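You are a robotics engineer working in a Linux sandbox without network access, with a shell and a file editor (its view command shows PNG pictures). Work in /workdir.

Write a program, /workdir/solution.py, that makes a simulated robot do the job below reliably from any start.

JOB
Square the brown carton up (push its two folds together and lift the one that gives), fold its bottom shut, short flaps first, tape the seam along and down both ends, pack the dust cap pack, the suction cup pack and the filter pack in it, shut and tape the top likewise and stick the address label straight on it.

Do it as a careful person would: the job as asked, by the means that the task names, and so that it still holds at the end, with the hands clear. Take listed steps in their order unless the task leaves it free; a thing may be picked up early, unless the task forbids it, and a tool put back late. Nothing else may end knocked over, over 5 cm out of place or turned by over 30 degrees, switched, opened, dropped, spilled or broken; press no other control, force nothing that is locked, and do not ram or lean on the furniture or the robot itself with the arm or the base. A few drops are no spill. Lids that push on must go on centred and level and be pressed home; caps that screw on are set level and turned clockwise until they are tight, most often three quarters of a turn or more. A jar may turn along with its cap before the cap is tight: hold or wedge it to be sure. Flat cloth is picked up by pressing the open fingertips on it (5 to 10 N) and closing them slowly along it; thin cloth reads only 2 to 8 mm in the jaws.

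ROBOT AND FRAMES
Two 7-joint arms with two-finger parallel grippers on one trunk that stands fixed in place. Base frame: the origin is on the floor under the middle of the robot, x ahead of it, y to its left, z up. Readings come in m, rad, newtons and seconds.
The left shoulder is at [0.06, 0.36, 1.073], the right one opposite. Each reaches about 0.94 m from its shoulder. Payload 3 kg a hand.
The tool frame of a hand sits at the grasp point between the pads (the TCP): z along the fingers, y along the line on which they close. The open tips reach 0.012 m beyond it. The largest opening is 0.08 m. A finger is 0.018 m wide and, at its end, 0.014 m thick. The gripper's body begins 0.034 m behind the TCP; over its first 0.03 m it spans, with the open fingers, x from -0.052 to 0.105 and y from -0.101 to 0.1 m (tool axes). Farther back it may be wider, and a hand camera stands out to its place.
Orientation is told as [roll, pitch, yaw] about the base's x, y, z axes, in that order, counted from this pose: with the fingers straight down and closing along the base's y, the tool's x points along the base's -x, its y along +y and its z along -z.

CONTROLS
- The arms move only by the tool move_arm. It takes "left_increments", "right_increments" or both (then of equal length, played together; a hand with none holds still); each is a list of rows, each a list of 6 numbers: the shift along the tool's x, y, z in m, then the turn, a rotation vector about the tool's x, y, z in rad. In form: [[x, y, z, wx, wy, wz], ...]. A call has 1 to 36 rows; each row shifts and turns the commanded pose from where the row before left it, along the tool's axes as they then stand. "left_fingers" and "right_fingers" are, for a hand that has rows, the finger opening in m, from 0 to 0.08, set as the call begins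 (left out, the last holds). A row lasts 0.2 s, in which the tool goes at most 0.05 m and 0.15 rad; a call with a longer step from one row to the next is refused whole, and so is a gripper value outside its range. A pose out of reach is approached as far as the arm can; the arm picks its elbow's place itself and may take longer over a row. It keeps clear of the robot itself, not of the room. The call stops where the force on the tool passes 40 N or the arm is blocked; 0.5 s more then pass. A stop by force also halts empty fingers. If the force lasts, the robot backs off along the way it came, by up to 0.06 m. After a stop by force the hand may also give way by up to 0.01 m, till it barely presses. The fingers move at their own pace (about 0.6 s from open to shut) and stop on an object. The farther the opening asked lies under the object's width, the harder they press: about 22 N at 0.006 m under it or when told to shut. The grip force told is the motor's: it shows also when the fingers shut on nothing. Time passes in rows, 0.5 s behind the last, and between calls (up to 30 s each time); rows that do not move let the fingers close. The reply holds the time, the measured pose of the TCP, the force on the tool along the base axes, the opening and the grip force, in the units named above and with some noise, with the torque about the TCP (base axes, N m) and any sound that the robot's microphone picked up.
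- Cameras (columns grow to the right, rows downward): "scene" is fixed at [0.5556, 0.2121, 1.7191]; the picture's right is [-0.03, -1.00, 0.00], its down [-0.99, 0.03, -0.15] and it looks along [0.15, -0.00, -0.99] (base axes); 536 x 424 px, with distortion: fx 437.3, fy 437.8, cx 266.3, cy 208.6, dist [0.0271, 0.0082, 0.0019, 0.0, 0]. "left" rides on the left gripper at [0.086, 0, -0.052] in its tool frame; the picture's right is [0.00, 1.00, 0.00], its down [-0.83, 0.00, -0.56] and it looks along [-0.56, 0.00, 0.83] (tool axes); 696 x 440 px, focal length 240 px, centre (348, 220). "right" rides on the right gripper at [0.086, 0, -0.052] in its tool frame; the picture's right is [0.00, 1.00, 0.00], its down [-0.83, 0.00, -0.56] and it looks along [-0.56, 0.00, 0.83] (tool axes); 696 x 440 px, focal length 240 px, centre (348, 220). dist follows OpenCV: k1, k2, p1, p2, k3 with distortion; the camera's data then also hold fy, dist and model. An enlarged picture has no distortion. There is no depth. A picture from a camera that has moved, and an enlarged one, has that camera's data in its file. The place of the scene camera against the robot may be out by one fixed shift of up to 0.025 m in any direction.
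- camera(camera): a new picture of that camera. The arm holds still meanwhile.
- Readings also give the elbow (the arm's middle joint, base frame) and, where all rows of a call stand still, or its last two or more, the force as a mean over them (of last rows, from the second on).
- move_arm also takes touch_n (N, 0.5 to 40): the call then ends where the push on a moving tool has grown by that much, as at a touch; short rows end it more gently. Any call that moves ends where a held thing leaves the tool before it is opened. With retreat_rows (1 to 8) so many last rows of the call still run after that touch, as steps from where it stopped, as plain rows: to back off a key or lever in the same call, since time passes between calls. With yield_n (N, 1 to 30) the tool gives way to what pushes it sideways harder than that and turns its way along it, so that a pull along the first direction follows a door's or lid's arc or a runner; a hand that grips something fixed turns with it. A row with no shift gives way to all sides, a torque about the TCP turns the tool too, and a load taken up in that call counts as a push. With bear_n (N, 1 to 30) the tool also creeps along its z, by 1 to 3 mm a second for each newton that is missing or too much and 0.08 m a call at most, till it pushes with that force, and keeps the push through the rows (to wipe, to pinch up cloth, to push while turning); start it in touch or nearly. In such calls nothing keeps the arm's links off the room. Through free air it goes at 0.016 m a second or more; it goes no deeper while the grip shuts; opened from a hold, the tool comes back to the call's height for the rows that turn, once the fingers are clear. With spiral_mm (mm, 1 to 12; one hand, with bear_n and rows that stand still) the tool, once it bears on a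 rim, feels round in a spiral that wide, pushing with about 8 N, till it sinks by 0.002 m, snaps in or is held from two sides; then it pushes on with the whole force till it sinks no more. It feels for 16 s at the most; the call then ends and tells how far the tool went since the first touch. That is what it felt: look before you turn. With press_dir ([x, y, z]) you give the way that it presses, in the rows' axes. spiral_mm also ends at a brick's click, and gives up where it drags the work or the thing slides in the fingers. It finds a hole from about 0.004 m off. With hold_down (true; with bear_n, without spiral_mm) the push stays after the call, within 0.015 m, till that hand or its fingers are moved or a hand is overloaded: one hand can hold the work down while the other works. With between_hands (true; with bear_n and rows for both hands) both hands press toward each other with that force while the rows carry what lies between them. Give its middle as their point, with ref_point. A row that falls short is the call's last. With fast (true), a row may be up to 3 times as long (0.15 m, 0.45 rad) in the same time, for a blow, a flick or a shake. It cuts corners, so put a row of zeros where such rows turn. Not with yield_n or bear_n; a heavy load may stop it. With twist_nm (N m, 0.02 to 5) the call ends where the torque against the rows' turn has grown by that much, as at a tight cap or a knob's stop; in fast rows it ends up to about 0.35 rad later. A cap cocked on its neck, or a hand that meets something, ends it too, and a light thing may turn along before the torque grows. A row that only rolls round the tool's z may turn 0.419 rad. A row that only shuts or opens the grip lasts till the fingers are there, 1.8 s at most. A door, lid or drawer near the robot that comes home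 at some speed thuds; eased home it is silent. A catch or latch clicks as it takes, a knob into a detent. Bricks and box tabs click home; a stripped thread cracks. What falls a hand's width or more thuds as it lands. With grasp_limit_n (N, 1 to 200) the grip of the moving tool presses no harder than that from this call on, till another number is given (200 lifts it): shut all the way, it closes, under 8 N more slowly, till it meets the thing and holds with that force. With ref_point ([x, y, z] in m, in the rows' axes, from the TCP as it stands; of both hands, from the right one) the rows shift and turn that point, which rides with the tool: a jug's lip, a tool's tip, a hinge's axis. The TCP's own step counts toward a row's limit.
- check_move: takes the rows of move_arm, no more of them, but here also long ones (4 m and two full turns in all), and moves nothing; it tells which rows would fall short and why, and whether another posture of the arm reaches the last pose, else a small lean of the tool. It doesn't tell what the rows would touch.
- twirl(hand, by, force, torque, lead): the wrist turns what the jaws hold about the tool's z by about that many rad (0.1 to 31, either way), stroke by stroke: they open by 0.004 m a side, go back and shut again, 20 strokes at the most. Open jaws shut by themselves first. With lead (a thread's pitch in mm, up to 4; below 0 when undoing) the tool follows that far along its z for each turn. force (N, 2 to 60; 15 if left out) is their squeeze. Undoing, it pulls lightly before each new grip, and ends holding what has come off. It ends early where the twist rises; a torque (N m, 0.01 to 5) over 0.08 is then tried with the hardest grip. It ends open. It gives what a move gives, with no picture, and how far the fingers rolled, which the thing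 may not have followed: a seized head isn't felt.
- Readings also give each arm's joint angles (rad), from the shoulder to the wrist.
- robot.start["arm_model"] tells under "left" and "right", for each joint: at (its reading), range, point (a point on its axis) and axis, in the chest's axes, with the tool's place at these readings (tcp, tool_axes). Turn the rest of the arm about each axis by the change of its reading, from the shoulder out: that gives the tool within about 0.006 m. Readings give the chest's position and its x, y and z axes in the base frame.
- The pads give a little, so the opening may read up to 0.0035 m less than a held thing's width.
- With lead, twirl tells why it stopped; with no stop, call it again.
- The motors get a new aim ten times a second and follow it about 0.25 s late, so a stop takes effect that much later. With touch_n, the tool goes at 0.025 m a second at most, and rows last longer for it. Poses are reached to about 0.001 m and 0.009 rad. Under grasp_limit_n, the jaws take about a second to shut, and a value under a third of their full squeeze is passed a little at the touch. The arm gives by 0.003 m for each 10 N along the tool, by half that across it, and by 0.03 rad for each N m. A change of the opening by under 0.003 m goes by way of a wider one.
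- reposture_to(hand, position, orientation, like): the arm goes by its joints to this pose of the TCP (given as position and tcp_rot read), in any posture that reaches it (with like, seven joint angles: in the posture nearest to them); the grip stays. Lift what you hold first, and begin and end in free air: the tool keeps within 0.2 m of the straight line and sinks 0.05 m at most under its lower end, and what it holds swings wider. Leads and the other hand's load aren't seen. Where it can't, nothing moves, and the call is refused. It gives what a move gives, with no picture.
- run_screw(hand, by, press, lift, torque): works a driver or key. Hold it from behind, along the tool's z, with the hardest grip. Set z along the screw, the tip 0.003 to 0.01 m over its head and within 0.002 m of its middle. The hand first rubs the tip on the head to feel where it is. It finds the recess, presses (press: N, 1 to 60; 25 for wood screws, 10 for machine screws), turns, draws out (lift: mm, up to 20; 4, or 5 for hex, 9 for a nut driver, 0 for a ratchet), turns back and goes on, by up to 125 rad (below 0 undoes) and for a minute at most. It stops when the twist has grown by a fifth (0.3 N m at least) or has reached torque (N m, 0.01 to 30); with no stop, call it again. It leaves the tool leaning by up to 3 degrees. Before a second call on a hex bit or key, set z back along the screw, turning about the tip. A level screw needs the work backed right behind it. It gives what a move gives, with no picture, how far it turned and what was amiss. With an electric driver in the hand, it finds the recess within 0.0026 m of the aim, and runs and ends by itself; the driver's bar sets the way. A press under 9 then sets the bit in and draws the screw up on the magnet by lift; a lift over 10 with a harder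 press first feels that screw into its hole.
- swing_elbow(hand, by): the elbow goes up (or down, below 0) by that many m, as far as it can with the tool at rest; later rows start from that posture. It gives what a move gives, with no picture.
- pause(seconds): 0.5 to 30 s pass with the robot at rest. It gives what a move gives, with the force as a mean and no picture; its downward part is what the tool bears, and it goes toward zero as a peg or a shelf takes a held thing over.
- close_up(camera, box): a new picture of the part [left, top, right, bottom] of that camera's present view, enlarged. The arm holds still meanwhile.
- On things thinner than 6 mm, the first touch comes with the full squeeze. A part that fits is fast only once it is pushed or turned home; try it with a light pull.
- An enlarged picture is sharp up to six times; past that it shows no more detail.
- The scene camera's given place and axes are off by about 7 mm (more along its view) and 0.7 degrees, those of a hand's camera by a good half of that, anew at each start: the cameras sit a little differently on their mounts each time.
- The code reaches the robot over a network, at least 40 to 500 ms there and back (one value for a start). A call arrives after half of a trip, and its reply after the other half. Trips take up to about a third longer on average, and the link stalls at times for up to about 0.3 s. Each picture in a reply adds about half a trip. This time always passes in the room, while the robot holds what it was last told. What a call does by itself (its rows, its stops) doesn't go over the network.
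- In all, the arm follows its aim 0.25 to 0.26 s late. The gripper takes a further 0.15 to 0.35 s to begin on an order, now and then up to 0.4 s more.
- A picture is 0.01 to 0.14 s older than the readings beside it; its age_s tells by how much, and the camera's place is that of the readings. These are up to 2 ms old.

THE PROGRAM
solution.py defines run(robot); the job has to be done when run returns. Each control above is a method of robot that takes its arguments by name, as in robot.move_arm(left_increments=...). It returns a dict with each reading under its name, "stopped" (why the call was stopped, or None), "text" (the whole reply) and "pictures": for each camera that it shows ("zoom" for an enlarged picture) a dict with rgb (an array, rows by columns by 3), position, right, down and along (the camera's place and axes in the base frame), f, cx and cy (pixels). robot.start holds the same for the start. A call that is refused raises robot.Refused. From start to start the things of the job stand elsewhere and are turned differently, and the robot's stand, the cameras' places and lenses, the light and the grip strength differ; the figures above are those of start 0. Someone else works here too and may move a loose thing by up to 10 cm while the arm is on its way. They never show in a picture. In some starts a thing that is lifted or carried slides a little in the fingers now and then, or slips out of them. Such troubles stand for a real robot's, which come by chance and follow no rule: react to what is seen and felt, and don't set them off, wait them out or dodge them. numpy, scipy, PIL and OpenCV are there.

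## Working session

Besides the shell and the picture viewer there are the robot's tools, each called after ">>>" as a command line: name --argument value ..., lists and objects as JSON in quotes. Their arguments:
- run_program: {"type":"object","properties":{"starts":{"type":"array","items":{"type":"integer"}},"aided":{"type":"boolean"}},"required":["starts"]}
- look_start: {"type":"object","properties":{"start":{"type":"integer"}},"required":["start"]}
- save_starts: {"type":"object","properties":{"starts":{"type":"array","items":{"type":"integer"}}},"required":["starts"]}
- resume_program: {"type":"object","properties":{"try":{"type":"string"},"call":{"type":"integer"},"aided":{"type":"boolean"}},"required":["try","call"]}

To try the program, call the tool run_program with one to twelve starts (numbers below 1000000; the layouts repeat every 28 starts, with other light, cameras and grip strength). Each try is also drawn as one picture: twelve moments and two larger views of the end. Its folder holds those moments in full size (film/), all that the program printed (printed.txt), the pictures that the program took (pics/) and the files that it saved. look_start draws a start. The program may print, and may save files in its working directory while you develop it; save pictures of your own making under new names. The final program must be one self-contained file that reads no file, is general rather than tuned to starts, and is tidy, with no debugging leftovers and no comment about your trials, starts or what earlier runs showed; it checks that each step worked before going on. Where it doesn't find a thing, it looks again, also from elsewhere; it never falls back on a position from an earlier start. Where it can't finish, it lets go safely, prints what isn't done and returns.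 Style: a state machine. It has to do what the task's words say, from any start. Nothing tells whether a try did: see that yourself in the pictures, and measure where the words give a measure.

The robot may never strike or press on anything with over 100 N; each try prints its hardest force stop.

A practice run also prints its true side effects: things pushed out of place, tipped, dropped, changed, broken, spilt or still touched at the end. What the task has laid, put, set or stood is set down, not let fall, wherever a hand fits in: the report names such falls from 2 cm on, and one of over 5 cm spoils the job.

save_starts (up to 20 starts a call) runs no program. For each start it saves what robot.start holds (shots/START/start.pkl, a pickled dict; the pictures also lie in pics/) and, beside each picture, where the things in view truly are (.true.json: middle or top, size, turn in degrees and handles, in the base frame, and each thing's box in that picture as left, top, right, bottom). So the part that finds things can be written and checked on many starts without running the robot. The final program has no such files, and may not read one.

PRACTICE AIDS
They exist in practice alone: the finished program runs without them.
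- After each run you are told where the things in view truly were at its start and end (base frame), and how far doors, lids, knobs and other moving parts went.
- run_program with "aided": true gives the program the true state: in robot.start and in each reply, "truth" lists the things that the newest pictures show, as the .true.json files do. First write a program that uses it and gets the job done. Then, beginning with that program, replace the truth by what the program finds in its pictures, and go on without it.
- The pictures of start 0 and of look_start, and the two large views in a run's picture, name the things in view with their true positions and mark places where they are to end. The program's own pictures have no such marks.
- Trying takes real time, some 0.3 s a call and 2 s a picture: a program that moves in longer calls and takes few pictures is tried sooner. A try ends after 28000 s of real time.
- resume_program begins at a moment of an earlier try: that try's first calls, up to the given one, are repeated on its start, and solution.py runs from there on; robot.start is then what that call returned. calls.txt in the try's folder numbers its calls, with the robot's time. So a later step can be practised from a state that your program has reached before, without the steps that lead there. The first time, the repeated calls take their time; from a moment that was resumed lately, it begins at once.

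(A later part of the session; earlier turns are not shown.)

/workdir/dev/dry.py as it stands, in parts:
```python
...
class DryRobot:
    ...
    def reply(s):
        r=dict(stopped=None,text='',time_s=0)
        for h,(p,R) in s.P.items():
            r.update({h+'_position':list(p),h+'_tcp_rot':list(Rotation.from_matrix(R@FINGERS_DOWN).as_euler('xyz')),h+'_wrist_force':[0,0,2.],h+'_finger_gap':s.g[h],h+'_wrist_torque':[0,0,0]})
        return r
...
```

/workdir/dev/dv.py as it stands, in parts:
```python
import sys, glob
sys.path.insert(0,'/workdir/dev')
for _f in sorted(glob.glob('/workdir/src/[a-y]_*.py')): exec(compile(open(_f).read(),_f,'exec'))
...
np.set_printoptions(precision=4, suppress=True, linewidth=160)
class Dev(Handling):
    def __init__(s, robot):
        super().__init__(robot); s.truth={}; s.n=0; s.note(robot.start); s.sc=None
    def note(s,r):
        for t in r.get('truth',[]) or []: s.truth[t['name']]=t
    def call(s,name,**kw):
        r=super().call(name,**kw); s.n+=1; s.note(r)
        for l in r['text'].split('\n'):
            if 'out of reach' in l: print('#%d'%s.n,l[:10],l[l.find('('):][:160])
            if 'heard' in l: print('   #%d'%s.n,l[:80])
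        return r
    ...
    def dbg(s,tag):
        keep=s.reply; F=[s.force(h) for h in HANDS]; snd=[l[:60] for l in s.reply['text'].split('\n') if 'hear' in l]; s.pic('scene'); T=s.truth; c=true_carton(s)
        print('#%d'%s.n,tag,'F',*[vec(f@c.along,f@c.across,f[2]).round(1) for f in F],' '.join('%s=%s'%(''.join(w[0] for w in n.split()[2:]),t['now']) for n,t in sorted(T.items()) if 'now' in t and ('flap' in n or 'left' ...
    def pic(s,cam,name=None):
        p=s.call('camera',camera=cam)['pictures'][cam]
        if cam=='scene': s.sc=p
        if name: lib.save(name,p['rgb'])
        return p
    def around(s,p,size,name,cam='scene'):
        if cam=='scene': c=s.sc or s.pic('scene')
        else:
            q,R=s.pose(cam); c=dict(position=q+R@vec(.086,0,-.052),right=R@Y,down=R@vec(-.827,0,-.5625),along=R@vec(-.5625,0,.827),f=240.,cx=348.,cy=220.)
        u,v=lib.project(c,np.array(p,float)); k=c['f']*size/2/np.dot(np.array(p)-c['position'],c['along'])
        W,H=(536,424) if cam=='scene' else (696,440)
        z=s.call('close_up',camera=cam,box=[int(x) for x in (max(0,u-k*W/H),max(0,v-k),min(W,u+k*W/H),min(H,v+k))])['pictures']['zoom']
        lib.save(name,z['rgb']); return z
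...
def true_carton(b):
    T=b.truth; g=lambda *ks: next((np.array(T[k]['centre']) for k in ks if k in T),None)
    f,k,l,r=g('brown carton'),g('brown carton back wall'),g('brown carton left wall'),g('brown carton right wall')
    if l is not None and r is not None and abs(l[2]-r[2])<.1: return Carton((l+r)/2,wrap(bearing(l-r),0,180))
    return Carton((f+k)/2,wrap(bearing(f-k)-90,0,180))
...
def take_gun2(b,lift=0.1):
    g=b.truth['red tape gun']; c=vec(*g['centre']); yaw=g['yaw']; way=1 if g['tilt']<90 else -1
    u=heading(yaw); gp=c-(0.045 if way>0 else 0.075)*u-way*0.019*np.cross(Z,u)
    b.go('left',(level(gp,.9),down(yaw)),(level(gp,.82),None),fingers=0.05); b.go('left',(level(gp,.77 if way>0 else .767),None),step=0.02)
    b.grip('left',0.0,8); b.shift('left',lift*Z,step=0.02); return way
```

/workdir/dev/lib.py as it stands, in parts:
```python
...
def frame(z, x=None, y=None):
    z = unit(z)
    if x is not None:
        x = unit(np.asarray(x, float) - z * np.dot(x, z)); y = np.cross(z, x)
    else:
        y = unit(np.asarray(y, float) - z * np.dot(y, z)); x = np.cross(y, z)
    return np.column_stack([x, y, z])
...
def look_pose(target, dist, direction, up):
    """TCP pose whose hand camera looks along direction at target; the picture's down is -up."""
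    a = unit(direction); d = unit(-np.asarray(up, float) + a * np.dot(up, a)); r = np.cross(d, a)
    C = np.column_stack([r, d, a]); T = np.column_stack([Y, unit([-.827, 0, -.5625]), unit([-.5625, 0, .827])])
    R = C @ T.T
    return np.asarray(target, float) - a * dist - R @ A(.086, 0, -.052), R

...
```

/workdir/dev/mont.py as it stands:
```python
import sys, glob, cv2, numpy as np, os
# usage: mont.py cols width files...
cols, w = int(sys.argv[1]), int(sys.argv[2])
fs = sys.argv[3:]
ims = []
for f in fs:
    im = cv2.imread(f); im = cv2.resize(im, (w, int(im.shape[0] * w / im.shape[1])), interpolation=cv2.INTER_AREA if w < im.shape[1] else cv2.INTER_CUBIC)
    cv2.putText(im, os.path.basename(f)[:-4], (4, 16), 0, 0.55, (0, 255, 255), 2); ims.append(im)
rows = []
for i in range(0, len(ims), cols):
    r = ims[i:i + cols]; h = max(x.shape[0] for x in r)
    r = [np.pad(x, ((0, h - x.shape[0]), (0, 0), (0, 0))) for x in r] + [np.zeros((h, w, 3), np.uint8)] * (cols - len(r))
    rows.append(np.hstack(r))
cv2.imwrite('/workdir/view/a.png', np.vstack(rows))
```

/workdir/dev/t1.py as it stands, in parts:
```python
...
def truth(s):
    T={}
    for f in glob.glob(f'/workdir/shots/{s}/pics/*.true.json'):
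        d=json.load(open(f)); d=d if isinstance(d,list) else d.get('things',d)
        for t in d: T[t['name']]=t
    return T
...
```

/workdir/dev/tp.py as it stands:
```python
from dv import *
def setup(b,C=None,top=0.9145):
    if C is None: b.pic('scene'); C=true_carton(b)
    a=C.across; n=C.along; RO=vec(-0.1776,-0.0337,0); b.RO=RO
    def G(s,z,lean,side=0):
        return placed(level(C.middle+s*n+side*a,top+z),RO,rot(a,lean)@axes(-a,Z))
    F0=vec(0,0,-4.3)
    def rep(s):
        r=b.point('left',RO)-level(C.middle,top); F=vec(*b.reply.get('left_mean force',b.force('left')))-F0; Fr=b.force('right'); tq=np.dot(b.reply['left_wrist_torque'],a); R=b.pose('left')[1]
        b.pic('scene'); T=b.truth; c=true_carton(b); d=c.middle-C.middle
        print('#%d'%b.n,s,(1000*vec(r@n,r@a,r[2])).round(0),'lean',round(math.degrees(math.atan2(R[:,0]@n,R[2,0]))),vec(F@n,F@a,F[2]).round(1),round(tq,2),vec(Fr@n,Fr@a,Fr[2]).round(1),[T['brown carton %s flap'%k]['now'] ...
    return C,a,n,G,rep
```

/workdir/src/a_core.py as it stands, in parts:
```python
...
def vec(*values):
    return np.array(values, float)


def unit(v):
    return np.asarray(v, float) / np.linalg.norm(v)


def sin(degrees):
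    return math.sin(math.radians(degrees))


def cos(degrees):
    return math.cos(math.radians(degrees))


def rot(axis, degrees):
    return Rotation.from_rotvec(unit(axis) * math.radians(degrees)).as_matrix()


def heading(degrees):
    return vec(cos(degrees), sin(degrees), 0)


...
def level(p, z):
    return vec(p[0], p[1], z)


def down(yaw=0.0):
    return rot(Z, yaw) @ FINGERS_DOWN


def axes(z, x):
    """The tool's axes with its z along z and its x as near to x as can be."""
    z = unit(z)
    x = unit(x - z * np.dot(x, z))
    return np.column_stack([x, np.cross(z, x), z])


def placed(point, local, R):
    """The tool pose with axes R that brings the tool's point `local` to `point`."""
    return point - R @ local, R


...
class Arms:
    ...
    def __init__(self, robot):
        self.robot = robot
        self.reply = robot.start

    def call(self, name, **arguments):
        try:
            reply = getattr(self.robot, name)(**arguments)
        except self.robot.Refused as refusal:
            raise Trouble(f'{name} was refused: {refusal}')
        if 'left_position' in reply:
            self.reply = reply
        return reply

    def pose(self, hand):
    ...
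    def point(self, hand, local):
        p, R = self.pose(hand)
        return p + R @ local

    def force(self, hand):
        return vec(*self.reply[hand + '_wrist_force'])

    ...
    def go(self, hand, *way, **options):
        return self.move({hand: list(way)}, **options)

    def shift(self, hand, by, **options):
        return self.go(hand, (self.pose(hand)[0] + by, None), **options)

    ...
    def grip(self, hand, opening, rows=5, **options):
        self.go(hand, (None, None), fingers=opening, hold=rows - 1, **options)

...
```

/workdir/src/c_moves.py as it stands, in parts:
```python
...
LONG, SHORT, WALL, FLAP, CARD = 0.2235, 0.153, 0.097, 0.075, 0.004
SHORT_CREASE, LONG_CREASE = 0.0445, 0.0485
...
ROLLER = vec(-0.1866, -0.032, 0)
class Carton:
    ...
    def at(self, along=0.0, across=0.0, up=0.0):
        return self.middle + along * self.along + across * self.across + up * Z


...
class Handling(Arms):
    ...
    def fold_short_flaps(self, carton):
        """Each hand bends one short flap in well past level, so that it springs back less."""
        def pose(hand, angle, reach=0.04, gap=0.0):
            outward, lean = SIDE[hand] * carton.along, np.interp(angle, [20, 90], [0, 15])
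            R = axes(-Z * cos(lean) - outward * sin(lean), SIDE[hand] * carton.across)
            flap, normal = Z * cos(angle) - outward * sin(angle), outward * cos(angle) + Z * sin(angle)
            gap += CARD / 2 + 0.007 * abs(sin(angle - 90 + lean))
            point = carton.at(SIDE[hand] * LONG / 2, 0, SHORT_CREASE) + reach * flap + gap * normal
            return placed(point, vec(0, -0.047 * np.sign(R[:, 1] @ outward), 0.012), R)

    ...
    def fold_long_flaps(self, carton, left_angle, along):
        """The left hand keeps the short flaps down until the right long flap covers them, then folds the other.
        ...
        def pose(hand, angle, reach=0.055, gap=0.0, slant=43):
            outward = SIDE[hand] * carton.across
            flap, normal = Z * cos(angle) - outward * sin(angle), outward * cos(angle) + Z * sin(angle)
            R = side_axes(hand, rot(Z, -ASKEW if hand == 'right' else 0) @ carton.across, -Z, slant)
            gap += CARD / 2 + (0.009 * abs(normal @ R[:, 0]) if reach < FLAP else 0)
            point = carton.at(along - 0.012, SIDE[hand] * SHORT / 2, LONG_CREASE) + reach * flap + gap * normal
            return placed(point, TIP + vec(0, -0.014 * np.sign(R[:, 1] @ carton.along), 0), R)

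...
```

View /workdir/view/a.png

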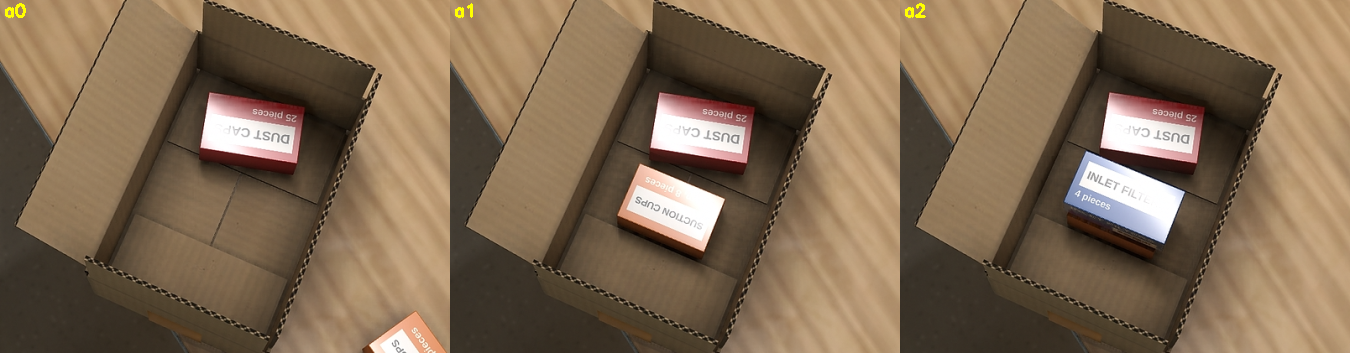

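```bash
cd /workdir; cat >> src/c_moves.py <<'E'

    def lay_tape(self, carton, roller):
        """Runs the gun up the near wall, along the seam and down the far wall, and cuts the tape there.

        `roller` is the place of the gun's roller in the left tool frame. The right hand starts on the seam."""
        ahead, top = carton.along, LONG_CREASE + CARD / 2

        def gun(along, up, lean, across=0.0):
            return placed(carton.at(along, across, top + up), roller, rot(carton.across, lean) @ axes(-carton.across, Z))

        def where():
            offset = self.point('left', roller) - carton.at(up=top)
            return offset @ ahead, offset[2]

        def roll(along, up, lean, normal, newtons, rows=0, **options):
            """Rolls on while pressing on a face; `normal` is 0 for the top and -90 or 90 for the walls."""
            self.go('left', gun(along, up, lean), step=0.004, turn=0.03, hold=rows, bear_n=newtons,
                    press=-Z * cos(normal) - ahead * sin(normal), **options)
            self.trace(carton, roller)

        def round_edge(first, leans):
            for normal, lean in zip((first + 15, first + 45, first + 75), leans):
                along, up = where()
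                roll(along + 0.0085 * cos(normal), up - 0.0085 * sin(normal), lean, normal, 4.5, 2)

        self.go('left', gun(0, 0.05, -10, 0.18), gun(-0.15, 0.04, -15), gun(-0.145, -0.055, -15), turn=0.1)
        self.go('left', gun(-0.127, -0.055, -15), step=0.003)
        roll(-0.127, -0.055, -15, -90, 5, 14)
        near = where()[0]
        roll(near, -0.005, -15, -90, 5)
        round_edge(-90, (-15, -15, -15))
        roll(-0.085, where()[1], -15, 0, 8, 4, hold_down=True)
        self.shift('right', 0.025 * Z, step=0.005)
        self.shift('right', -0.065 * carton.across, step=0.02)
        self.shift('right', -0.021 * Z, step=0.004)
        self.shift('right', 0 * Z, hold=8, bear_n=14, press=-Z, hold_down=True)
        for along, lean in ((-0.03, 5), (0.04, 25), (near + 0.235, 45)):
            roll(along, where()[1], lean, 0, 7)
        round_edge(0, (48, 51, 54))
        roll(where()[0], -0.06, 54, 90, 4.5)
        for lean in (42, 37, 32, 27):
            roll(where()[0], -0.06, lean, 90, 4, 3)
            if 'snap' in self.heard:
                break
        self.go('left', gun(where()[0] + 0.025, -0.055, lean), step=0.005)
        self.go('left', gun(0.15, 0.06, 30), gun(0.05, 0.08, 0, 0.22), step=0.025)
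        self.shift('right', 0.02 * Z, step=0.005)
        self.shift('right', 0.12 * Z - 0.1 * carton.across - 0.1 * X)
E
python3 - <<'E'
s=open('/workdir/src/a_core.py').read()
s=s.replace("""        self.reply = robot.start

""","""        self.reply = robot.start
        self.heard = ''

""",1)
s=s.replace("""            self.reply = reply
        return reply""","""            self.reply = reply
        self.heard += ' '.join(re.findall(r'heard: (.*)', reply['text']))
        return reply""")
open('/workdir/src/a_core.py','w').write(s)
s=open('/workdir/dev/dv.py').read()
s=s.replace("    def pic(s,","""    def trace(s,C,RO):
        r=s.point('left',RO)-C.at(up=0.0505); F=vec(*s.reply.get('left_mean force',s.force('left')))+4.3*Z; R=s.pose('left')[1]; n,a=C.along,C.across
        print('#%d'%s.n,(1000*vec(r@n,r@a,r[2])).round(0),round(math.degrees(math.atan2(R[:,0]@n,R[2,0]))),vec(F@n,F@a,F[2]).round(1),round(np.dot(s.reply['left_wrist_torque'],a),2),*[l[6:40] for l in s.reply['text'].split('\\n') if 'heard' in l])
    def pic(s,""",1)
s=s.replace("if 'heard' in l: print","if 'heard' in l and 'rip' not in l: print")
open('/workdir/dev/dv.py','w').write(s)
E
cat > solution.py <<'E'
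import sys; sys.path.insert(0,'/workdir/dev')
from tp import *
@dev
def run(b):
    b.pic('scene'); C=true_carton(b)
    b.go('right',(vec(0.5,-0.15,1.0),down(0)))
    b.fold_short_flaps(C); C=true_carton(b)
    b.fold_long_flaps(C,-48,0.05); C=true_carton(b)
    b.go('left',(vec(0.6,0.55,1.0),down(0))); b.pic('left'); b.pic('scene')
    take_gun2(b); b.rep('gun',['left'],True); b.go('left',(vec(0.55,0.55,1.0),None)); b.pic('left','g')
    b.lay_tape(C,ROLLER); b.dbg('taped'); b.around(C.at(0,0,0.05),0.3,'a1')
E
```

```text
(no output)
```

>>> resume_program --try "056_start10" --call 287 --aided true

```text
start 10: the program crashed; ended at 713 s after 33 calls; force stops 0; side effects: spares carton back top is still touched; spares carton front top is still touched; picture: runs/057_start10/film.png
truly, at the start (base frame, m): dust cap pack middle [0.645, 0.002, 0.76], turned -34.0 degrees; brown carton inside top [0.602, 0.356, 0.818], turned -89.0 degrees; suction cup pack middle [0.82, -0.082, 0.758], turned 80.0 degrees; filter pack middle [0.662, -0.128, 0.756], turned 153.0 degrees; address label middle [0.866, 0.04, 0.815], turned -85.0 degrees; brown carton left bottom flap middle [0.561, 0.391, 0.748], turned to 0.0 degrees (shut 90.0, open 0.0); brown carton left wall middle [0.644, 0.392, 0.748], turned to 2.0 degrees (shut 90.0, open 0.0); brown carton front bottom flap middle [0.558, 0.356, 0.742], turned to 0.0 degrees (shut 90.0, open 0.0); brown carton left top flap middle [0.726, 0.393, 0.748], turned to 0.0 degrees (shut 90.0, open 0.0); brown carton front top flap middle [0.73, 0.358, 0.742], turned to 0.0 degrees (shut 90.0, open 0.0); brown carton back bottom flap middle [0.56, 0.206, 0.751], turned to 0.0 degrees (shut 90.0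, open 0.0); brown carton back wall middle [0.646, 0.207, 0.751], turned to 178.0 degrees (shut 90.0, open 0.0); brown carton right bottom flap middle [0.564, 0.171, 0.744], turned to -0.0 degrees (shut 90.0, open 0.0); brown carton right wall middle [0.647, 0.172, 0.744], turned to 2.0 degrees (shut 90.0, open 0.0); brown carton back top flap middle [0.732, 0.208, 0.751], turned to 0.0 degrees (shut 90.0, open 0.0); brown carton right top flap middle [0.729, 0.173, 0.744], turned to -0.0 degrees (shut 90.0, open 0.0)
truly, at the end (base frame, m): brown carton middle [0.58, 0.239, 0.79], turned 33.0 degrees; address label middle [0.866, 0.04, 0.815], turned -85.0 degrees; brown carton right top flap middle [0.684, 0.215, 0.834], turned to 90.0 degrees (shut 90.0, open 0.0); brown carton back top flap middle [0.643, 0.142, 0.838], turned to 90.3 degrees (shut 90.0, open 0.0); brown carton front top flap middle [0.601, 0.207, 0.838], turned to 90.3 degrees (shut 90.0, open 0.0); brown carton right wall middle [0.716, 0.236, 0.79], turned to 90.2 degrees (shut 90.0, open 0.0); brown carton back wall middle [0.664, 0.11, 0.79], turned to 89.8 degrees (shut 90.0, open 0.0); brown carton left top flap middle [0.561, 0.134, 0.834], turned to 90.0 degrees (shut 90.0, open 0.0); brown carton front bottom flap middle [0.601, 0.207, 0.742], turned to 90.0 degrees (shut 90.0, open 0.0); brown carton left wall middle [0.529, 0.114, 0.79], turned to 90.2 degrees (shut 90.0, open 0.0); label feeder middle [0.892, 0.042, 0.777], turned -85.0 degrees; red tape gun middle [0.72, 0.637, 0.769], turned 0.0 degrees; carton leaflet middle [1.023, 0.372, 0.873], turned -84.0 degrees
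truly, parts that move: brown carton left bottom flap turns from 90 (shut) to 0 (open) degrees: 0 at the start, 0 to 89.7 on the way, 89.7 at the end; brown carton left wall turns from 90 (shut) to 0 (open) degrees: 2 at the start, 2 to 90.2 on the way, 90.2 at the end; brown carton front bottom flap turns from 90 (shut) to 0 (open) degrees: 0 at the start, 0 to 90 on the way, 90 at the end; brown carton left top flap turns from 90 (shut) to 0 (open) degrees: 0 at the start, -0.6 to 121.1 on the way, 90 at the end; brown carton front top flap turns from 90 (shut) to 0 (open) degrees: 0 at the start, -48 to 90.3 on the way, 90.3 at the end; brown carton back bottom flap turns from 90 (shut) to 0 (open) degrees: 0 at the start, 0 to 90 on the way, 90 at the end; brown carton back wall turns from 90 (shut) to 0 (open) degrees: 178 at the start, 89.8 to 178 on the way, 89.8 at the end; brown carton right bottom flap turns from 90 (shut) to 0 (open) degrees: -0 at the start, -0 to 89.7 on the way, 89.7 at the end
#8 short F [-0.4  0.4 -0.6] [-0.4 -0.7 -0.4] bbf=90.0 btf=0.4 fbf=90.0 ftf=-47.9 lbf=89.7 ltf=71.5 lw=90.2 rbf=89.7 rtf=65.8 [0.626 0.168 0.79 ] 33.1
#16 edge F [ 1.1 -0.2  0.9] [-0.1  0.4  8.2] bbf=90.0 btf=33.7 fbf=90.0 ftf=-47.9 lbf=89.7 ltf=90.3 lw=90.2 rbf=89.7 rtf=90.1 [0.626 0.168 0.79 ] 33.1
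#21 right down F [-0.6 -0.5 -0.1] [-0.9  0.1 11.4] bbf=90.0 btf=90.3 fbf=90.0 ftf=-47.8 lbf=89.7 ltf=90.0 lw=90.2 rbf=89.7 rtf=90.0 [0.624 0.171 0.79 ] 35.0
#25 left down F [-0.9  2.7 13. ] [ 1.2 -0.4 10.9] bbf=90.0 btf=90.3 fbf=90.0 ftf=90.3 lbf=89.7 ltf=90.0 lw=90.2 rbf=89.7 rtf=90.0 [0.625 0.17  0.79 ] 34.6
#30 seam F [-0.5  0.7 -0.4] [-1.3 -5.  13.6] bbf=90.0 btf=90.3 fbf=90.0 ftf=90.3 lbf=89.7 ltf=90.0 lw=90.2 rbf=89.7 rtf=90.0 [0.624 0.172 0.79 ] 35.2
Traceback (most recent call last):
  File "/workdir/dev/dv.py", line 44, in run
    try: f(b)
         ~^^^
  File "solution.py", line 10, in run
    take_gun2(b); b.rep('gun',['left'],True); b.go('left',(vec(0.55,0.55,1.0),None)); b.pic('left','g')
    ~~~~~~~~~^^^
  File "/workdir/dev/dv.py", line 63, in take_gun2
    g=b.truth['red tape gun']; c=vec(*g['centre']); yaw=g['yaw']; way=1 if g['tilt']<90 else -1
      ~~~~~~~^^^^^^^^^^^^^^^^
KeyError: 'red tape gun'
```

```bash
cd /workdir; cat > solution.py <<'E'
import sys; sys.path.insert(0,'/workdir/dev')
from tp import *
@dev
def run(b):
    b.pic('scene'); C=true_carton(b); b.dbg('start')
    b.truth['red tape gun']=dict(centre=[0.72,0.637,0.769],yaw=0,tilt=0)
    take_gun2(b); b.rep('gun',['left'],True); b.go('left',(vec(0.55,0.55,1.0),None)); b.pic('left','g')
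    b.lay_tape(C,ROLLER); b.dbg('taped'); b.around(C.at(0,0,0.05),0.3,'a1')
    gp=vec(0.675,0.618,0)
    b.go('left',(vec(0.55,0.55,1.02),down(0)),(level(gp,0.88),None),(level(gp,0.785),None),turn=0.1)
    b.go('left',(level(gp,0.76),None),step=0.002,touch_n=3); b.grip('left',0.05,4); b.shift('left',0.2*Z)
    t=b.truth['address label']; print(t); L=vec(*t['centre']); v=heading(t['yaw']+90)
    b.around(L,0.2,'a2')
    b.go('right',lib.look_pose(L-0.05*v,0.17,unit(v+0.3*Y-0.25*Z),Z)); b.around(L-0.04*v,0.14,'a3','right')
E
```

```text
(no output)
```

>>> resume_program --try "057_start10" --call 318 --aided true

```text
start 10: the program ran to its end; ended at 830 s after 46 calls; force stops 0; side effects: none; picture: runs/058_start10/film.png
truly, at the start (base frame, m): dust cap pack middle [0.645, 0.002, 0.76], turned -34.0 degrees; brown carton inside top [0.602, 0.356, 0.818], turned -89.0 degrees; suction cup pack middle [0.82, -0.082, 0.758], turned 80.0 degrees; filter pack middle [0.662, -0.128, 0.756], turned 153.0 degrees; address label middle [0.866, 0.04, 0.815], turned -85.0 degrees; brown carton left bottom flap middle [0.561, 0.391, 0.748], turned to 0.0 degrees (shut 90.0, open 0.0); brown carton left wall middle [0.644, 0.392, 0.748], turned to 2.0 degrees (shut 90.0, open 0.0); brown carton front bottom flap middle [0.558, 0.356, 0.742], turned to 0.0 degrees (shut 90.0, open 0.0); brown carton left top flap middle [0.726, 0.393, 0.748], turned to 0.0 degrees (shut 90.0, open 0.0); brown carton front top flap middle [0.73, 0.358, 0.742], turned to 0.0 degrees (shut 90.0, open 0.0); brown carton back bottom flap middle [0.56, 0.206, 0.751], turned to 0.0 degrees (shut 90.0, open 0.0); brown carton back wall middle [0.646, 0.207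, 0.751], turned to 178.0 degrees (shut 90.0, open 0.0); brown carton right bottom flap middle [0.564, 0.171, 0.744], turned to -0.0 degrees (shut 90.0, open 0.0); brown carton right wall middle [0.647, 0.172, 0.744], turned to 2.0 degrees (shut 90.0, open 0.0); brown carton back top flap middle [0.732, 0.208, 0.751], turned to 0.0 degrees (shut 90.0, open 0.0); brown carton right top flap middle [0.729, 0.173, 0.744], turned to -0.0 degrees (shut 90.0, open 0.0)
truly, at the end (base frame, m): brown carton middle [0.578, 0.242, 0.79], turned 33.0 degrees; dust cap pack middle [0.674, 0.212, 0.767], turned 127.0 degrees; filter pack middle [0.614, 0.175, 0.795], turned -57.0 degrees; address label middle [0.866, 0.04, 0.815], turned -85.0 degrees; brown carton back top flap middle [0.645, 0.138, 0.861], turned to 52.8 degrees (shut 90.0, open 0.0); brown carton back wall middle [0.661, 0.112, 0.79], turned to 89.9 degrees (shut 90.0, open 0.0); brown carton left top flap middle [0.558, 0.137, 0.836], turned to 87.3 degrees (shut 90.0, open 0.0); brown carton back bottom flap middle [0.64, 0.144, 0.742], turned to 90.0 degrees (shut 90.0, open 0.0); brown carton right top flap middle [0.682, 0.217, 0.836], turned to 87.3 degrees (shut 90.0, open 0.0); brown carton left wall middle [0.526, 0.117, 0.79], turned to 90.1 degrees (shut 90.0, open 0.0); brown carton front top flap middle [0.595, 0.216, 0.861], turned to 52.4 degrees (shut 90.0, open 0.0); label feeder middle [0.892, 0.042, 0.777], turned -85.0 degrees; red tape gun middle [0.714, 0.626, 0.769], turned 2.0 degrees; brown carton right wall middle [0.714, 0.237, 0.79], turned to 90.1 degrees (shut 90.0, open 0.0); brown carton right bottom flap middle [0.682, 0.217, 0.745], turned to 89.7 degrees (shut 90.0, open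 0.0); brown carton front bottom flap middle [0.599, 0.21, 0.742], turned to 90.0 degrees (shut 90.0, open 0.0)
truly, parts that move: brown carton left bottom flap turns from 90 (shut) to 0 (open) degrees: 0 at the start, 0 to 89.7 on the way, 89.7 at the end; brown carton left wall turns from 90 (shut) to 0 (open) degrees: 2 at the start, 2 to 90.2 on the way, 90.1 at the end; brown carton front bottom flap turns from 90 (shut) to 0 (open) degrees: 0 at the start, 0 to 90 on the way, 90 at the end; brown carton left top flap turns from 90 (shut) to 0 (open) degrees: 0 at the start, -0.6 to 121.1 on the way, 87.3 at the end; brown carton front top flap turns from 90 (shut) to 0 (open) degrees: 0 at the start, -47.9 to 90.3 on the way, 52.4 at the end; brown carton back bottom flap turns from 90 (shut) to 0 (open) degrees: 0 at the start, 0 to 90 on the way, 90 at the end; brown carton back wall turns from 90 (shut) to 0 (open) degrees: 178 at the start, 89.8 to 178 on the way, 89.9 at the end; brown carton right bottom flap turns from 90 (shut) to 0 (open) degrees: -0 at the start, -0 to 89.7 on the way, 89.7 at the end
#2 start F [ 0.5 -0.2 -0.3] [-1.2 -3.9 13.1] bbf=90.0 btf=90.3 fbf=90.0 ftf=90.3 lbf=89.7 ltf=90.0 lw=90.2 rbf=89.7 rtf=90.0 [0.622 0.175 0.79 ] 33.1
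#6 gun L[0.6785 0.6183 0.8696] F[-0.7  0.1 -3.6] T[-0.1, 0.29, -0.01] g0.0219
#12 [-126.   -1.  -58.] -14 [-3.7 -0.   0.2] 0.78
#13 [-124.   -1.   -5.] -15 [-6.2  0.7  0.7] 0.89
#14 [-117.    0.    5.] -16 [-1.9  0.3  2.2] 0.21
#15 [-106.    1.   10.] -16 [ 0.1 -0.1  0.1] -0.02
#16 [-97.   0.  10.] -15 [ 0.2 -0.1  2.4] -0.25
#17 [-83.   0.   9.] -15 [-0.9 -0.3  7.9] -0.51
#22 [-34.  -2.  10.] 6 [-0.6  0.3 10.6] -0.01
#23 [38.  0.  9.] 26 [-1.  -0.5  7.8] 0.32
#24 [108.   0.   9.] 45 [-0.4  0.1  7.8] 0.62
#25 [122.  -0.   0.] 46 [ 2.4 -0.1  3. ] -0.44
#26 [124.   0. -11.] 51 [ 2.2 -0.1  0.3] -0.67
#27 [123.   0. -21.] 54 [ 5.2 -0.1  0.5] -0.88
#28 [123.  -0. -60.] 54 [ 5.7 -0.6  0.8] -0.88
#29 [123.  -0. -59.] 43 [ 2.  -0.1  0.7] -0.58
#30 [125.  -1. -59.] 37 [1.6 0.3 1. ] -0.53
#31 [130.  -0. -59.] 32 [ 2.3 -0.   1.9] -0.37
#32 [137.   1. -60.] 27 [2.5 0.4 2.2] -0.38
#37 taped F [-0.2 -0.1 -4.4] [ 0.5 -0.9  0.3] bbf=90.0 btf=52.8 fbf=90.0 ftf=52.4 lbf=89.7 ltf=87.3 lw=90.1 rbf=89.7 rtf=87.3 [0.62  0.177 0.79 ] 32.6
{'name': 'address label', 'centre': [0.866, 0.04, 0.815], 'size': [0.076, 0.114, 0.0], 'yaw': -85.0, 'tilt': 0, 'foot_top_z': [0.814, 0.816]}
#45 right hand (row 15: joint 5, 7 at its end (1 is at the shoulder); short by 0.005 m and 0.07 rad)
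TROUBLE a pose was out of reach ['right hand out of reach, approached as far as the arm can: row 15 (row 15: joint 5, 7 at its end (1 is at the shoulder); short by 0.005 m and 0.07 rad)']
#45 at L[0.6729 0.6151 0.9843] F[ 0.8  0.8 -0.5] T[0.04, -0.02, 0.0] g0.0497 R[0.6991 0.0271 0.8802] F[-0.4 -0.4  0.2] T[-0.01, -0.01, -0.03] g0.0505
#45  bbf=90.0 btf=52.8 fbf=90.0 ftf=52.4 lbf=89.7 ltf=87.3 lw=90.1 rbf=89.7 rtf=87.3 b[0.578, 0.242, 0.79] b[0.661, 0.112, 0.79] l[0.526, 0.117, 0.79] r[0.714, 0.237, 0.79] 33.0 90
calls 46
```

```bash
cd /workdir; ls runs/058_start10/film; python3 dev/mont.py 3 520 runs/058_start10/g.png runs/058_start10/a1.png runs/058_start10/a2.png runs/058_start10/film/0[2359]*.png runs/058_start10/film/1[01]*.png
```

```text
00_633s.png
01_666s.png
02_703s.png
03_703s.png
04_713s.png
05_713s.png
06_752s.png
07_792s.png
08_809s.png
09_809s.png
10_830s.png
11_830s.png
```

View /workdir/view/a.png

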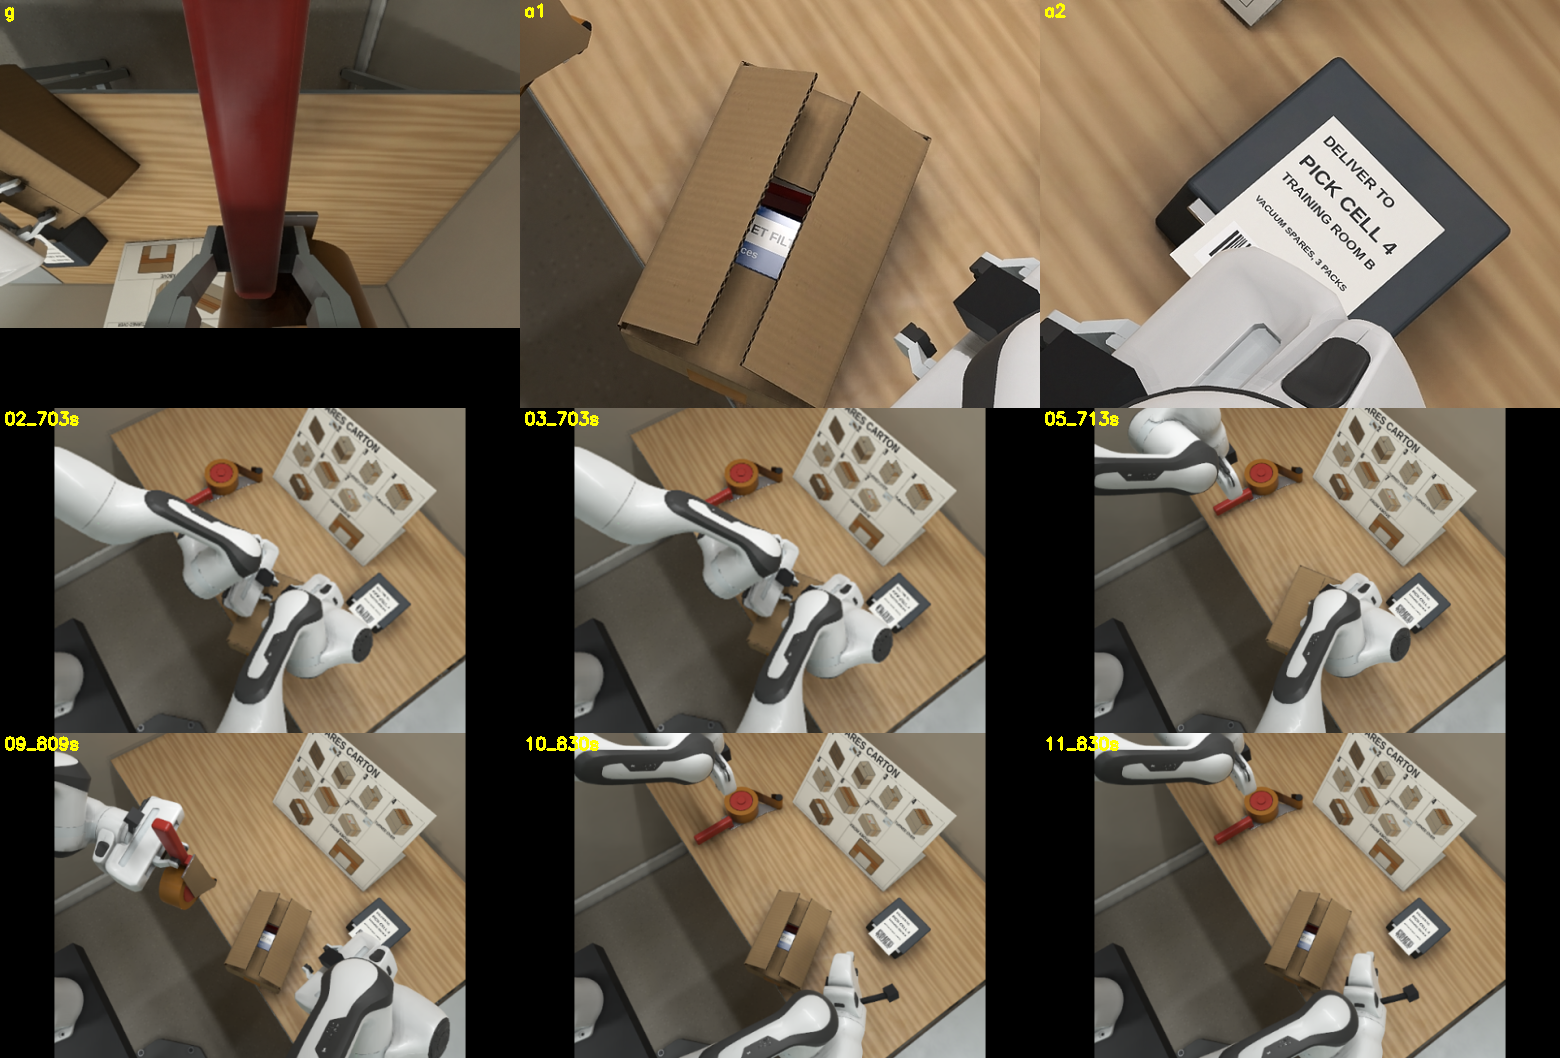

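```bash
cd /workdir; sed -n 325,332p runs/058_start10/calls.txt; sed -i "s/if 'heard' in l and 'rip' not in l: print/if 'heard' in l and (s.loud or 'rip' not in l): print/; s/^class Dev(Handling):/class Dev(Handling):\n    loud=False/" dev/dv.py; cat > solution.py <<'E'
import sys; sys.path.insert(0,'/workdir/dev')
from tp import *
@dev
def run(b):
    b.loud=True
    b.pic('scene'); C=true_carton(b); n=C.along; a=C.across
    G=lambda s,z,lean,side=0: placed(C.at(s,side,0.0505+z),ROLLER,rot(a,lean)@axes(-a,Z))
    b.around(b.point('left',ROLLER),0.12,'a0')
    for lean,F in ((-15,5),(-25,5),(-35,5),(-10,5)):
        b.go('left',G(-0.14,-0.05,lean),step=0.01,turn=0.06); b.go('left',G(-0.127,-0.05,lean),step=0.003)
        b.shift('left',0*n,hold=25,bear_n=F,press=n); b.trace(C,ROLLER)
        b.shift('left',0.015*Z,step=0.002,hold=3,bear_n=F,press=n); b.trace(C,ROLLER)
        if 'rip' in b.heard: break
    b.shift('left',-0.03*n,step=0.003); b.around(b.point('left',ROLLER),0.12,'a1')
    if 'rip' not in b.heard:
        b.go('left',G(-0.15,0.04,-15),G(0,0.1,-10,0.2),(vec(0.5,0.4,1.2),down(0))); b.around(b.point('left',ROLLER),0.12,'a2')
E
```

```text
325 723.0 s move_arm
326 723.2 s camera
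327 731.3 s move_arm
328 733.1 s move_arm
329 735.2 s move_arm
330 738.9 s move_arm
331 742.2 s move_arm
332 744.0 s move_arm
```

>>> resume_program --try "058_start10" --call 328 --aided true

```text
start 10: the program ran to its end; ended at 794 s after 22 calls; force stops 0; side effects: spares carton back top is still touched; spares carton front top is still touched; tape gun is still touched; picture: runs/059_start10/film.png
truly, at the start (base frame, m): dust cap pack middle [0.645, 0.002, 0.76], turned -34.0 degrees; brown carton inside top [0.602, 0.356, 0.818], turned -89.0 degrees; suction cup pack middle [0.82, -0.082, 0.758], turned 80.0 degrees; filter pack middle [0.662, -0.128, 0.756], turned 153.0 degrees; address label middle [0.866, 0.04, 0.815], turned -85.0 degrees; brown carton left bottom flap middle [0.561, 0.391, 0.748], turned to 0.0 degrees (shut 90.0, open 0.0); brown carton left wall middle [0.644, 0.392, 0.748], turned to 2.0 degrees (shut 90.0, open 0.0); brown carton front bottom flap middle [0.558, 0.356, 0.742], turned to 0.0 degrees (shut 90.0, open 0.0); brown carton left top flap middle [0.726, 0.393, 0.748], turned to 0.0 degrees (shut 90.0, open 0.0); brown carton front top flap middle [0.73, 0.358, 0.742], turned to 0.0 degrees (shut 90.0, open 0.0); brown carton back bottom flap middle [0.56, 0.206, 0.751], turned to 0.0 degrees (shut 90.0, open 0.0); brown carton back wall middle [0.646, 0.207, 0.751], turned to 178.0 degrees (shut 90.0, open 0.0); brown carton right bottom flap middle [0.564, 0.171, 0.744], turned to -0.0 degrees (shut 90.0, open 0.0); brown carton right wall middle [0.647, 0.172, 0.744], turned to 2.0 degrees (shut 90.0, open 0.0); brown carton back top flap middle [0.732, 0.208, 0.751], turned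 to 0.0 degrees (shut 90.0, open 0.0); brown carton right top flap middle [0.729, 0.173, 0.744], turned to -0.0 degrees (shut 90.0, open 0.0)
truly, at the end (base frame, m): brown carton middle [0.579, 0.241, 0.79], turned 33.0 degrees; address label middle [0.866, 0.04, 0.815], turned -85.0 degrees; brown carton right top flap middle [0.683, 0.217, 0.834], turned to 90.0 degrees (shut 90.0, open 0.0); brown carton back top flap middle [0.642, 0.144, 0.838], turned to 90.3 degrees (shut 90.0, open 0.0); red tape gun middle [0.544, 0.418, 1.194], turned 0.0 degrees; brown carton front top flap middle [0.6, 0.209, 0.838], turned to 90.3 degrees (shut 90.0, open 0.0); brown carton right wall middle [0.715, 0.237, 0.79], turned to 90.1 degrees (shut 90.0, open 0.0); brown carton back wall middle [0.663, 0.112, 0.79], turned to 89.9 degrees (shut 90.0, open 0.0); brown carton left top flap middle [0.559, 0.136, 0.834], turned to 90.0 degrees (shut 90.0, open 0.0); brown carton front bottom flap middle [0.6, 0.209, 0.742], turned to 90.0 degrees (shut 90.0, open 0.0); brown carton left wall middle [0.527, 0.115, 0.79], turned to 90.1 degrees (shut 90.0, open 0.0); label feeder middle [0.892, 0.042, 0.777], turned -85.0 degrees; carton leaflet middle [1.023, 0.372, 0.873], turned -84.0 degrees
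truly, parts that move: brown carton left bottom flap turns from 90 (shut) to 0 (open) degrees: 0 at the start, 0 to 0 on the way, 0 at the end; brown carton left wall turns from 90 (shut) to 0 (open) degrees: 2 at the start, 2 to 90.2 on the way, 90.1 at the end; brown carton front bottom flap turns from 90 (shut) to 0 (open) degrees: 0 at the start, 0 to 90 on the way, 90 at the end; brown carton left top flap turns from 90 (shut) to 0 (open) degrees: 0 at the start, 0 to 90 on the way, 90 at the end; brown carton front top flap turns from 90 (shut) to 0 (open) degrees: 0 at the start, 0 to 90.3 on the way, 90.3 at the end; brown carton back bottom flap turns from 90 (shut) to 0 (open) degrees: 0 at the start, 0 to 0 on the way, 0 at the end; brown carton back wall turns from 90 (shut) to 0 (open) degrees: 178 at the start, 89.8 to 178 on the way, 89.9 at the end; brown carton right bottom flap turns from 90 (shut) to 0 (open) degrees: -0 at the start, -0 to -0 on the way, -0 at the end
#5 [-125.    0.  -52.] -14 [-3.9  0.   0.3] 0.79
#6 [-125.   -0.  -38.] -14 [-4.9  0.   0.2] 0.85
#9 [-125.   -0.  -54.] -24 [-4.1  0.1  0.2] 0.85
#10 [-125.   -1.  -38.] -24 [-4.7 -0.1  0.1] 0.77
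#13 [-125.   -1.  -51.] -34 [-4.4 -0.3  0.2] 0.78
#14 [-125.   -0.  -37.] -34 [-4.7 -0.1  0. ] 0.73
#17 [-125.   -1.  -53.] -8 [-3.9 -0.   0.5] 0.8
#18 [-125.   -1.  -39.] -8 [-4.6  0.3  0.3] 0.77
calls 22
```

```bash
cd /workdir; python3 dev/mont.py 3 520 runs/059_start10/a[012].png
```

```text
(no output)
```

View /workdir/view/a.png

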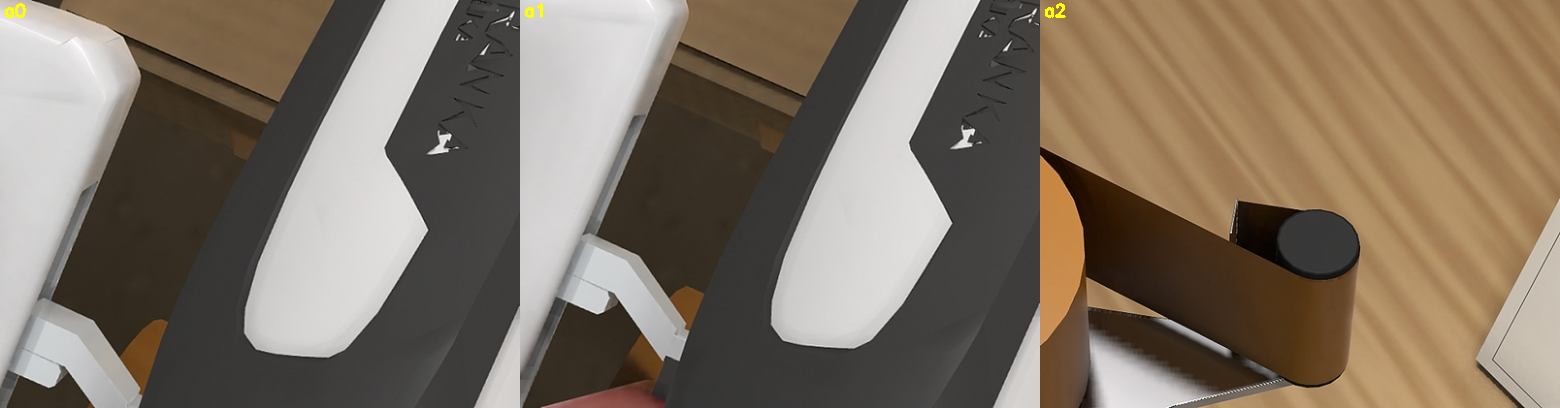

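```bash
cd /workdir; cat > solution.py <<'E'
import sys; sys.path.insert(0,'/workdir/dev')
from tp import *
@dev
def run(b):
    b.loud=True
    b.pic('scene'); C=true_carton(b); n=C.along; a=C.across
    G=lambda s,z,lean,side=0: placed(C.at(s,side,0.0505+z),ROLLER,rot(a,lean)@axes(-a,Z))
    def done():
        return 'rip' in b.heard
    for z,lean,F in ((-0.02,-15,5),(-0.05,-30,7),(-0.05,-45,8)):
        b.go('left',G(-0.14,z,lean),step=0.01,turn=0.06); b.go('left',G(-0.127,z,lean),step=0.003)
        b.shift('left',0*n,hold=25,bear_n=F,press=n); b.trace(C,ROLLER)
        b.shift('left',0.008*Z,step=0.002,hold=3,bear_n=F,press=n); b.trace(C,ROLLER)
        if done(): return
    b.go('left',G(-0.145,-0.03,-15),G(-0.145,0.03,-15),step=0.01,turn=0.06)
    for lean,F in ((-10,6),(-10,14)):
        b.go('left',G(-0.1,0.025,lean),step=0.01); b.go('left',G(-0.1,0.012,lean),step=0.003)
        b.shift('left',0*n,hold=20,bear_n=F,press=-Z); b.trace(C,ROLLER)
        b.shift('left',0.01*n,step=0.002,hold=3,bear_n=F,press=-Z); b.trace(C,ROLLER)
        if done(): return
E
```

```text
(no output)
```

>>> resume_program --try "058_start10" --call 328 --aided true

```text
start 10: the program ran to its end; ended at 793 s after 22 calls; force stops 0; side effects: spares carton back top is still touched; spares carton front top is still touched; tape gun is still touched; picture: runs/060_start10/film.png
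truly, at the start (base frame, m): dust cap pack middle [0.645, 0.002, 0.76], turned -34.0 degrees; brown carton inside top [0.602, 0.356, 0.818], turned -89.0 degrees; suction cup pack middle [0.82, -0.082, 0.758], turned 80.0 degrees; filter pack middle [0.662, -0.128, 0.756], turned 153.0 degrees; address label middle [0.866, 0.04, 0.815], turned -85.0 degrees; brown carton left bottom flap middle [0.561, 0.391, 0.748], turned to 0.0 degrees (shut 90.0, open 0.0); brown carton left wall middle [0.644, 0.392, 0.748], turned to 2.0 degrees (shut 90.0, open 0.0); brown carton front bottom flap middle [0.558, 0.356, 0.742], turned to 0.0 degrees (shut 90.0, open 0.0); brown carton left top flap middle [0.726, 0.393, 0.748], turned to 0.0 degrees (shut 90.0, open 0.0); brown carton front top flap middle [0.73, 0.358, 0.742], turned to 0.0 degrees (shut 90.0, open 0.0); brown carton back bottom flap middle [0.56, 0.206, 0.751], turned to 0.0 degrees (shut 90.0, open 0.0); brown carton back wall middle [0.646, 0.207, 0.751], turned to 178.0 degrees (shut 90.0, open 0.0); brown carton right bottom flap middle [0.564, 0.171, 0.744], turned to -0.0 degrees (shut 90.0, open 0.0); brown carton right wall middle [0.647, 0.172, 0.744], turned to 2.0 degrees (shut 90.0, open 0.0); brown carton back top flap middle [0.732, 0.208, 0.751], turned to 0.0 degrees (shut 90.0, open 0.0); brown carton right top flap middle [0.729, 0.173, 0.744], turned to -0.0 degrees (shut 90.0, open 0.0)
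truly, at the end (base frame, m): brown carton middle [0.58, 0.241, 0.79], turned 33.0 degrees; address label middle [0.866, 0.04, 0.815], turned -85.0 degrees; brown carton right top flap middle [0.684, 0.217, 0.834], turned to 90.0 degrees (shut 90.0, open 0.0); brown carton back top flap middle [0.643, 0.144, 0.838], turned to 90.3 degrees (shut 90.0, open 0.0); brown carton front top flap middle [0.601, 0.209, 0.838], turned to 90.3 degrees (shut 90.0, open 0.0); red tape gun middle [0.491, 0.08, 0.979], turned 9.0 degrees; brown carton back wall middle [0.664, 0.112, 0.79], turned to 89.9 degrees (shut 90.0, open 0.0); brown carton left top flap middle [0.56, 0.136, 0.834], turned to 90.0 degrees (shut 90.0, open 0.0); brown carton left wall middle [0.528, 0.115, 0.79], turned to 90.1 degrees (shut 90.0, open 0.0); label feeder middle [0.892, 0.042, 0.777], turned -85.0 degrees; carton leaflet middle [1.023, 0.372, 0.873], turned -84.0 degrees
truly, parts that move: brown carton left bottom flap turns from 90 (shut) to 0 (open) degrees: 0 at the start, 0 to 0 on the way, 0 at the end; brown carton left wall turns from 90 (shut) to 0 (open) degrees: 2 at the start, 2 to 90.2 on the way, 90.1 at the end; brown carton front bottom flap turns from 90 (shut) to 0 (open) degrees: 0 at the start, 0 to 0 on the way, 0 at the end; brown carton left top flap turns from 90 (shut) to 0 (open) degrees: 0 at the start, 0 to 90 on the way, 90 at the end; brown carton front top flap turns from 90 (shut) to 0 (open) degrees: 0 at the start, 0 to 90.3 on the way, 90.3 at the end; brown carton back bottom flap turns from 90 (shut) to 0 (open) degrees: 0 at the start, 0 to 0 on the way, 0 at the end; brown carton back wall turns from 90 (shut) to 0 (open) degrees: 178 at the start, 89.8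 to 178 on the way, 89.9 at the end; brown carton right bottom flap turns from 90 (shut) to 0 (open) degrees: -0 at the start, -0 to -0 on the way, -0 at the end
#4 [-125.    1.  -22.] -14 [-4.1 -0.   0.3] 0.8
#5 [-125.    2.  -15.] -14 [-4.8  0.1  0.4] 0.81
#8 [-124.    1.  -54.] -29 [-5.5  0.1  0.5] 0.94
#9 [-123.    1.  -46.] -29 [-6.2  0.2  0.7] 0.99
#12 [-124.   -2.  -53.] -44 [-7.   0.1  0.6] 0.97
#13 [-123.   -2.  -46.] -44 [-8.  -0.   0.2] 1.1
#17 [-98.   0.  10.] -11 [-0.3 -0.1  5.8] -0.35
#18 [-88.   0.  10.] -11 [-0.5 -0.3  5.9] -0.39
#21 [-96.  -3.   9.] -11 [-1.1  0.4 12.9] -0.78
#22 [-86.  -4.   9.] -11 [-1.6 -0.3 13.5] -0.74
calls 22
```

```bash
cd /workdir; cat > solution.py <<'E'
import sys; sys.path.insert(0,'/workdir/dev')
from tp import *
@dev
def run(b):
    b.loud=True
    b.pic('scene'); C=true_carton(b); n=C.along; a=C.across; RO=vec(-0.1776,-0.0337,0)
    G=lambda s,z,lean,side=0: placed(C.at(s,side,0.0505+z),RO,rot(a,lean)@axes(-a,Z))
    b.go('left',G(0.0,0.05,20,0.045),G(0.0,0.025,20,0.045),step=0.02); b.go('left',G(0.0,0.013,20,0.045),step=0.003)
    b.shift('left',0*n,hold=20,bear_n=7,press=-Z); b.trace(C,RO)
    b.shift('left',0.03*n,step=0.002,hold=3,bear_n=7,press=-Z); b.trace(C,RO)
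    b.shift('left',0.03*Z,step=0.003); b.around(b.point('left',RO),0.2,'a1')
E
```

```text
(no output)
```

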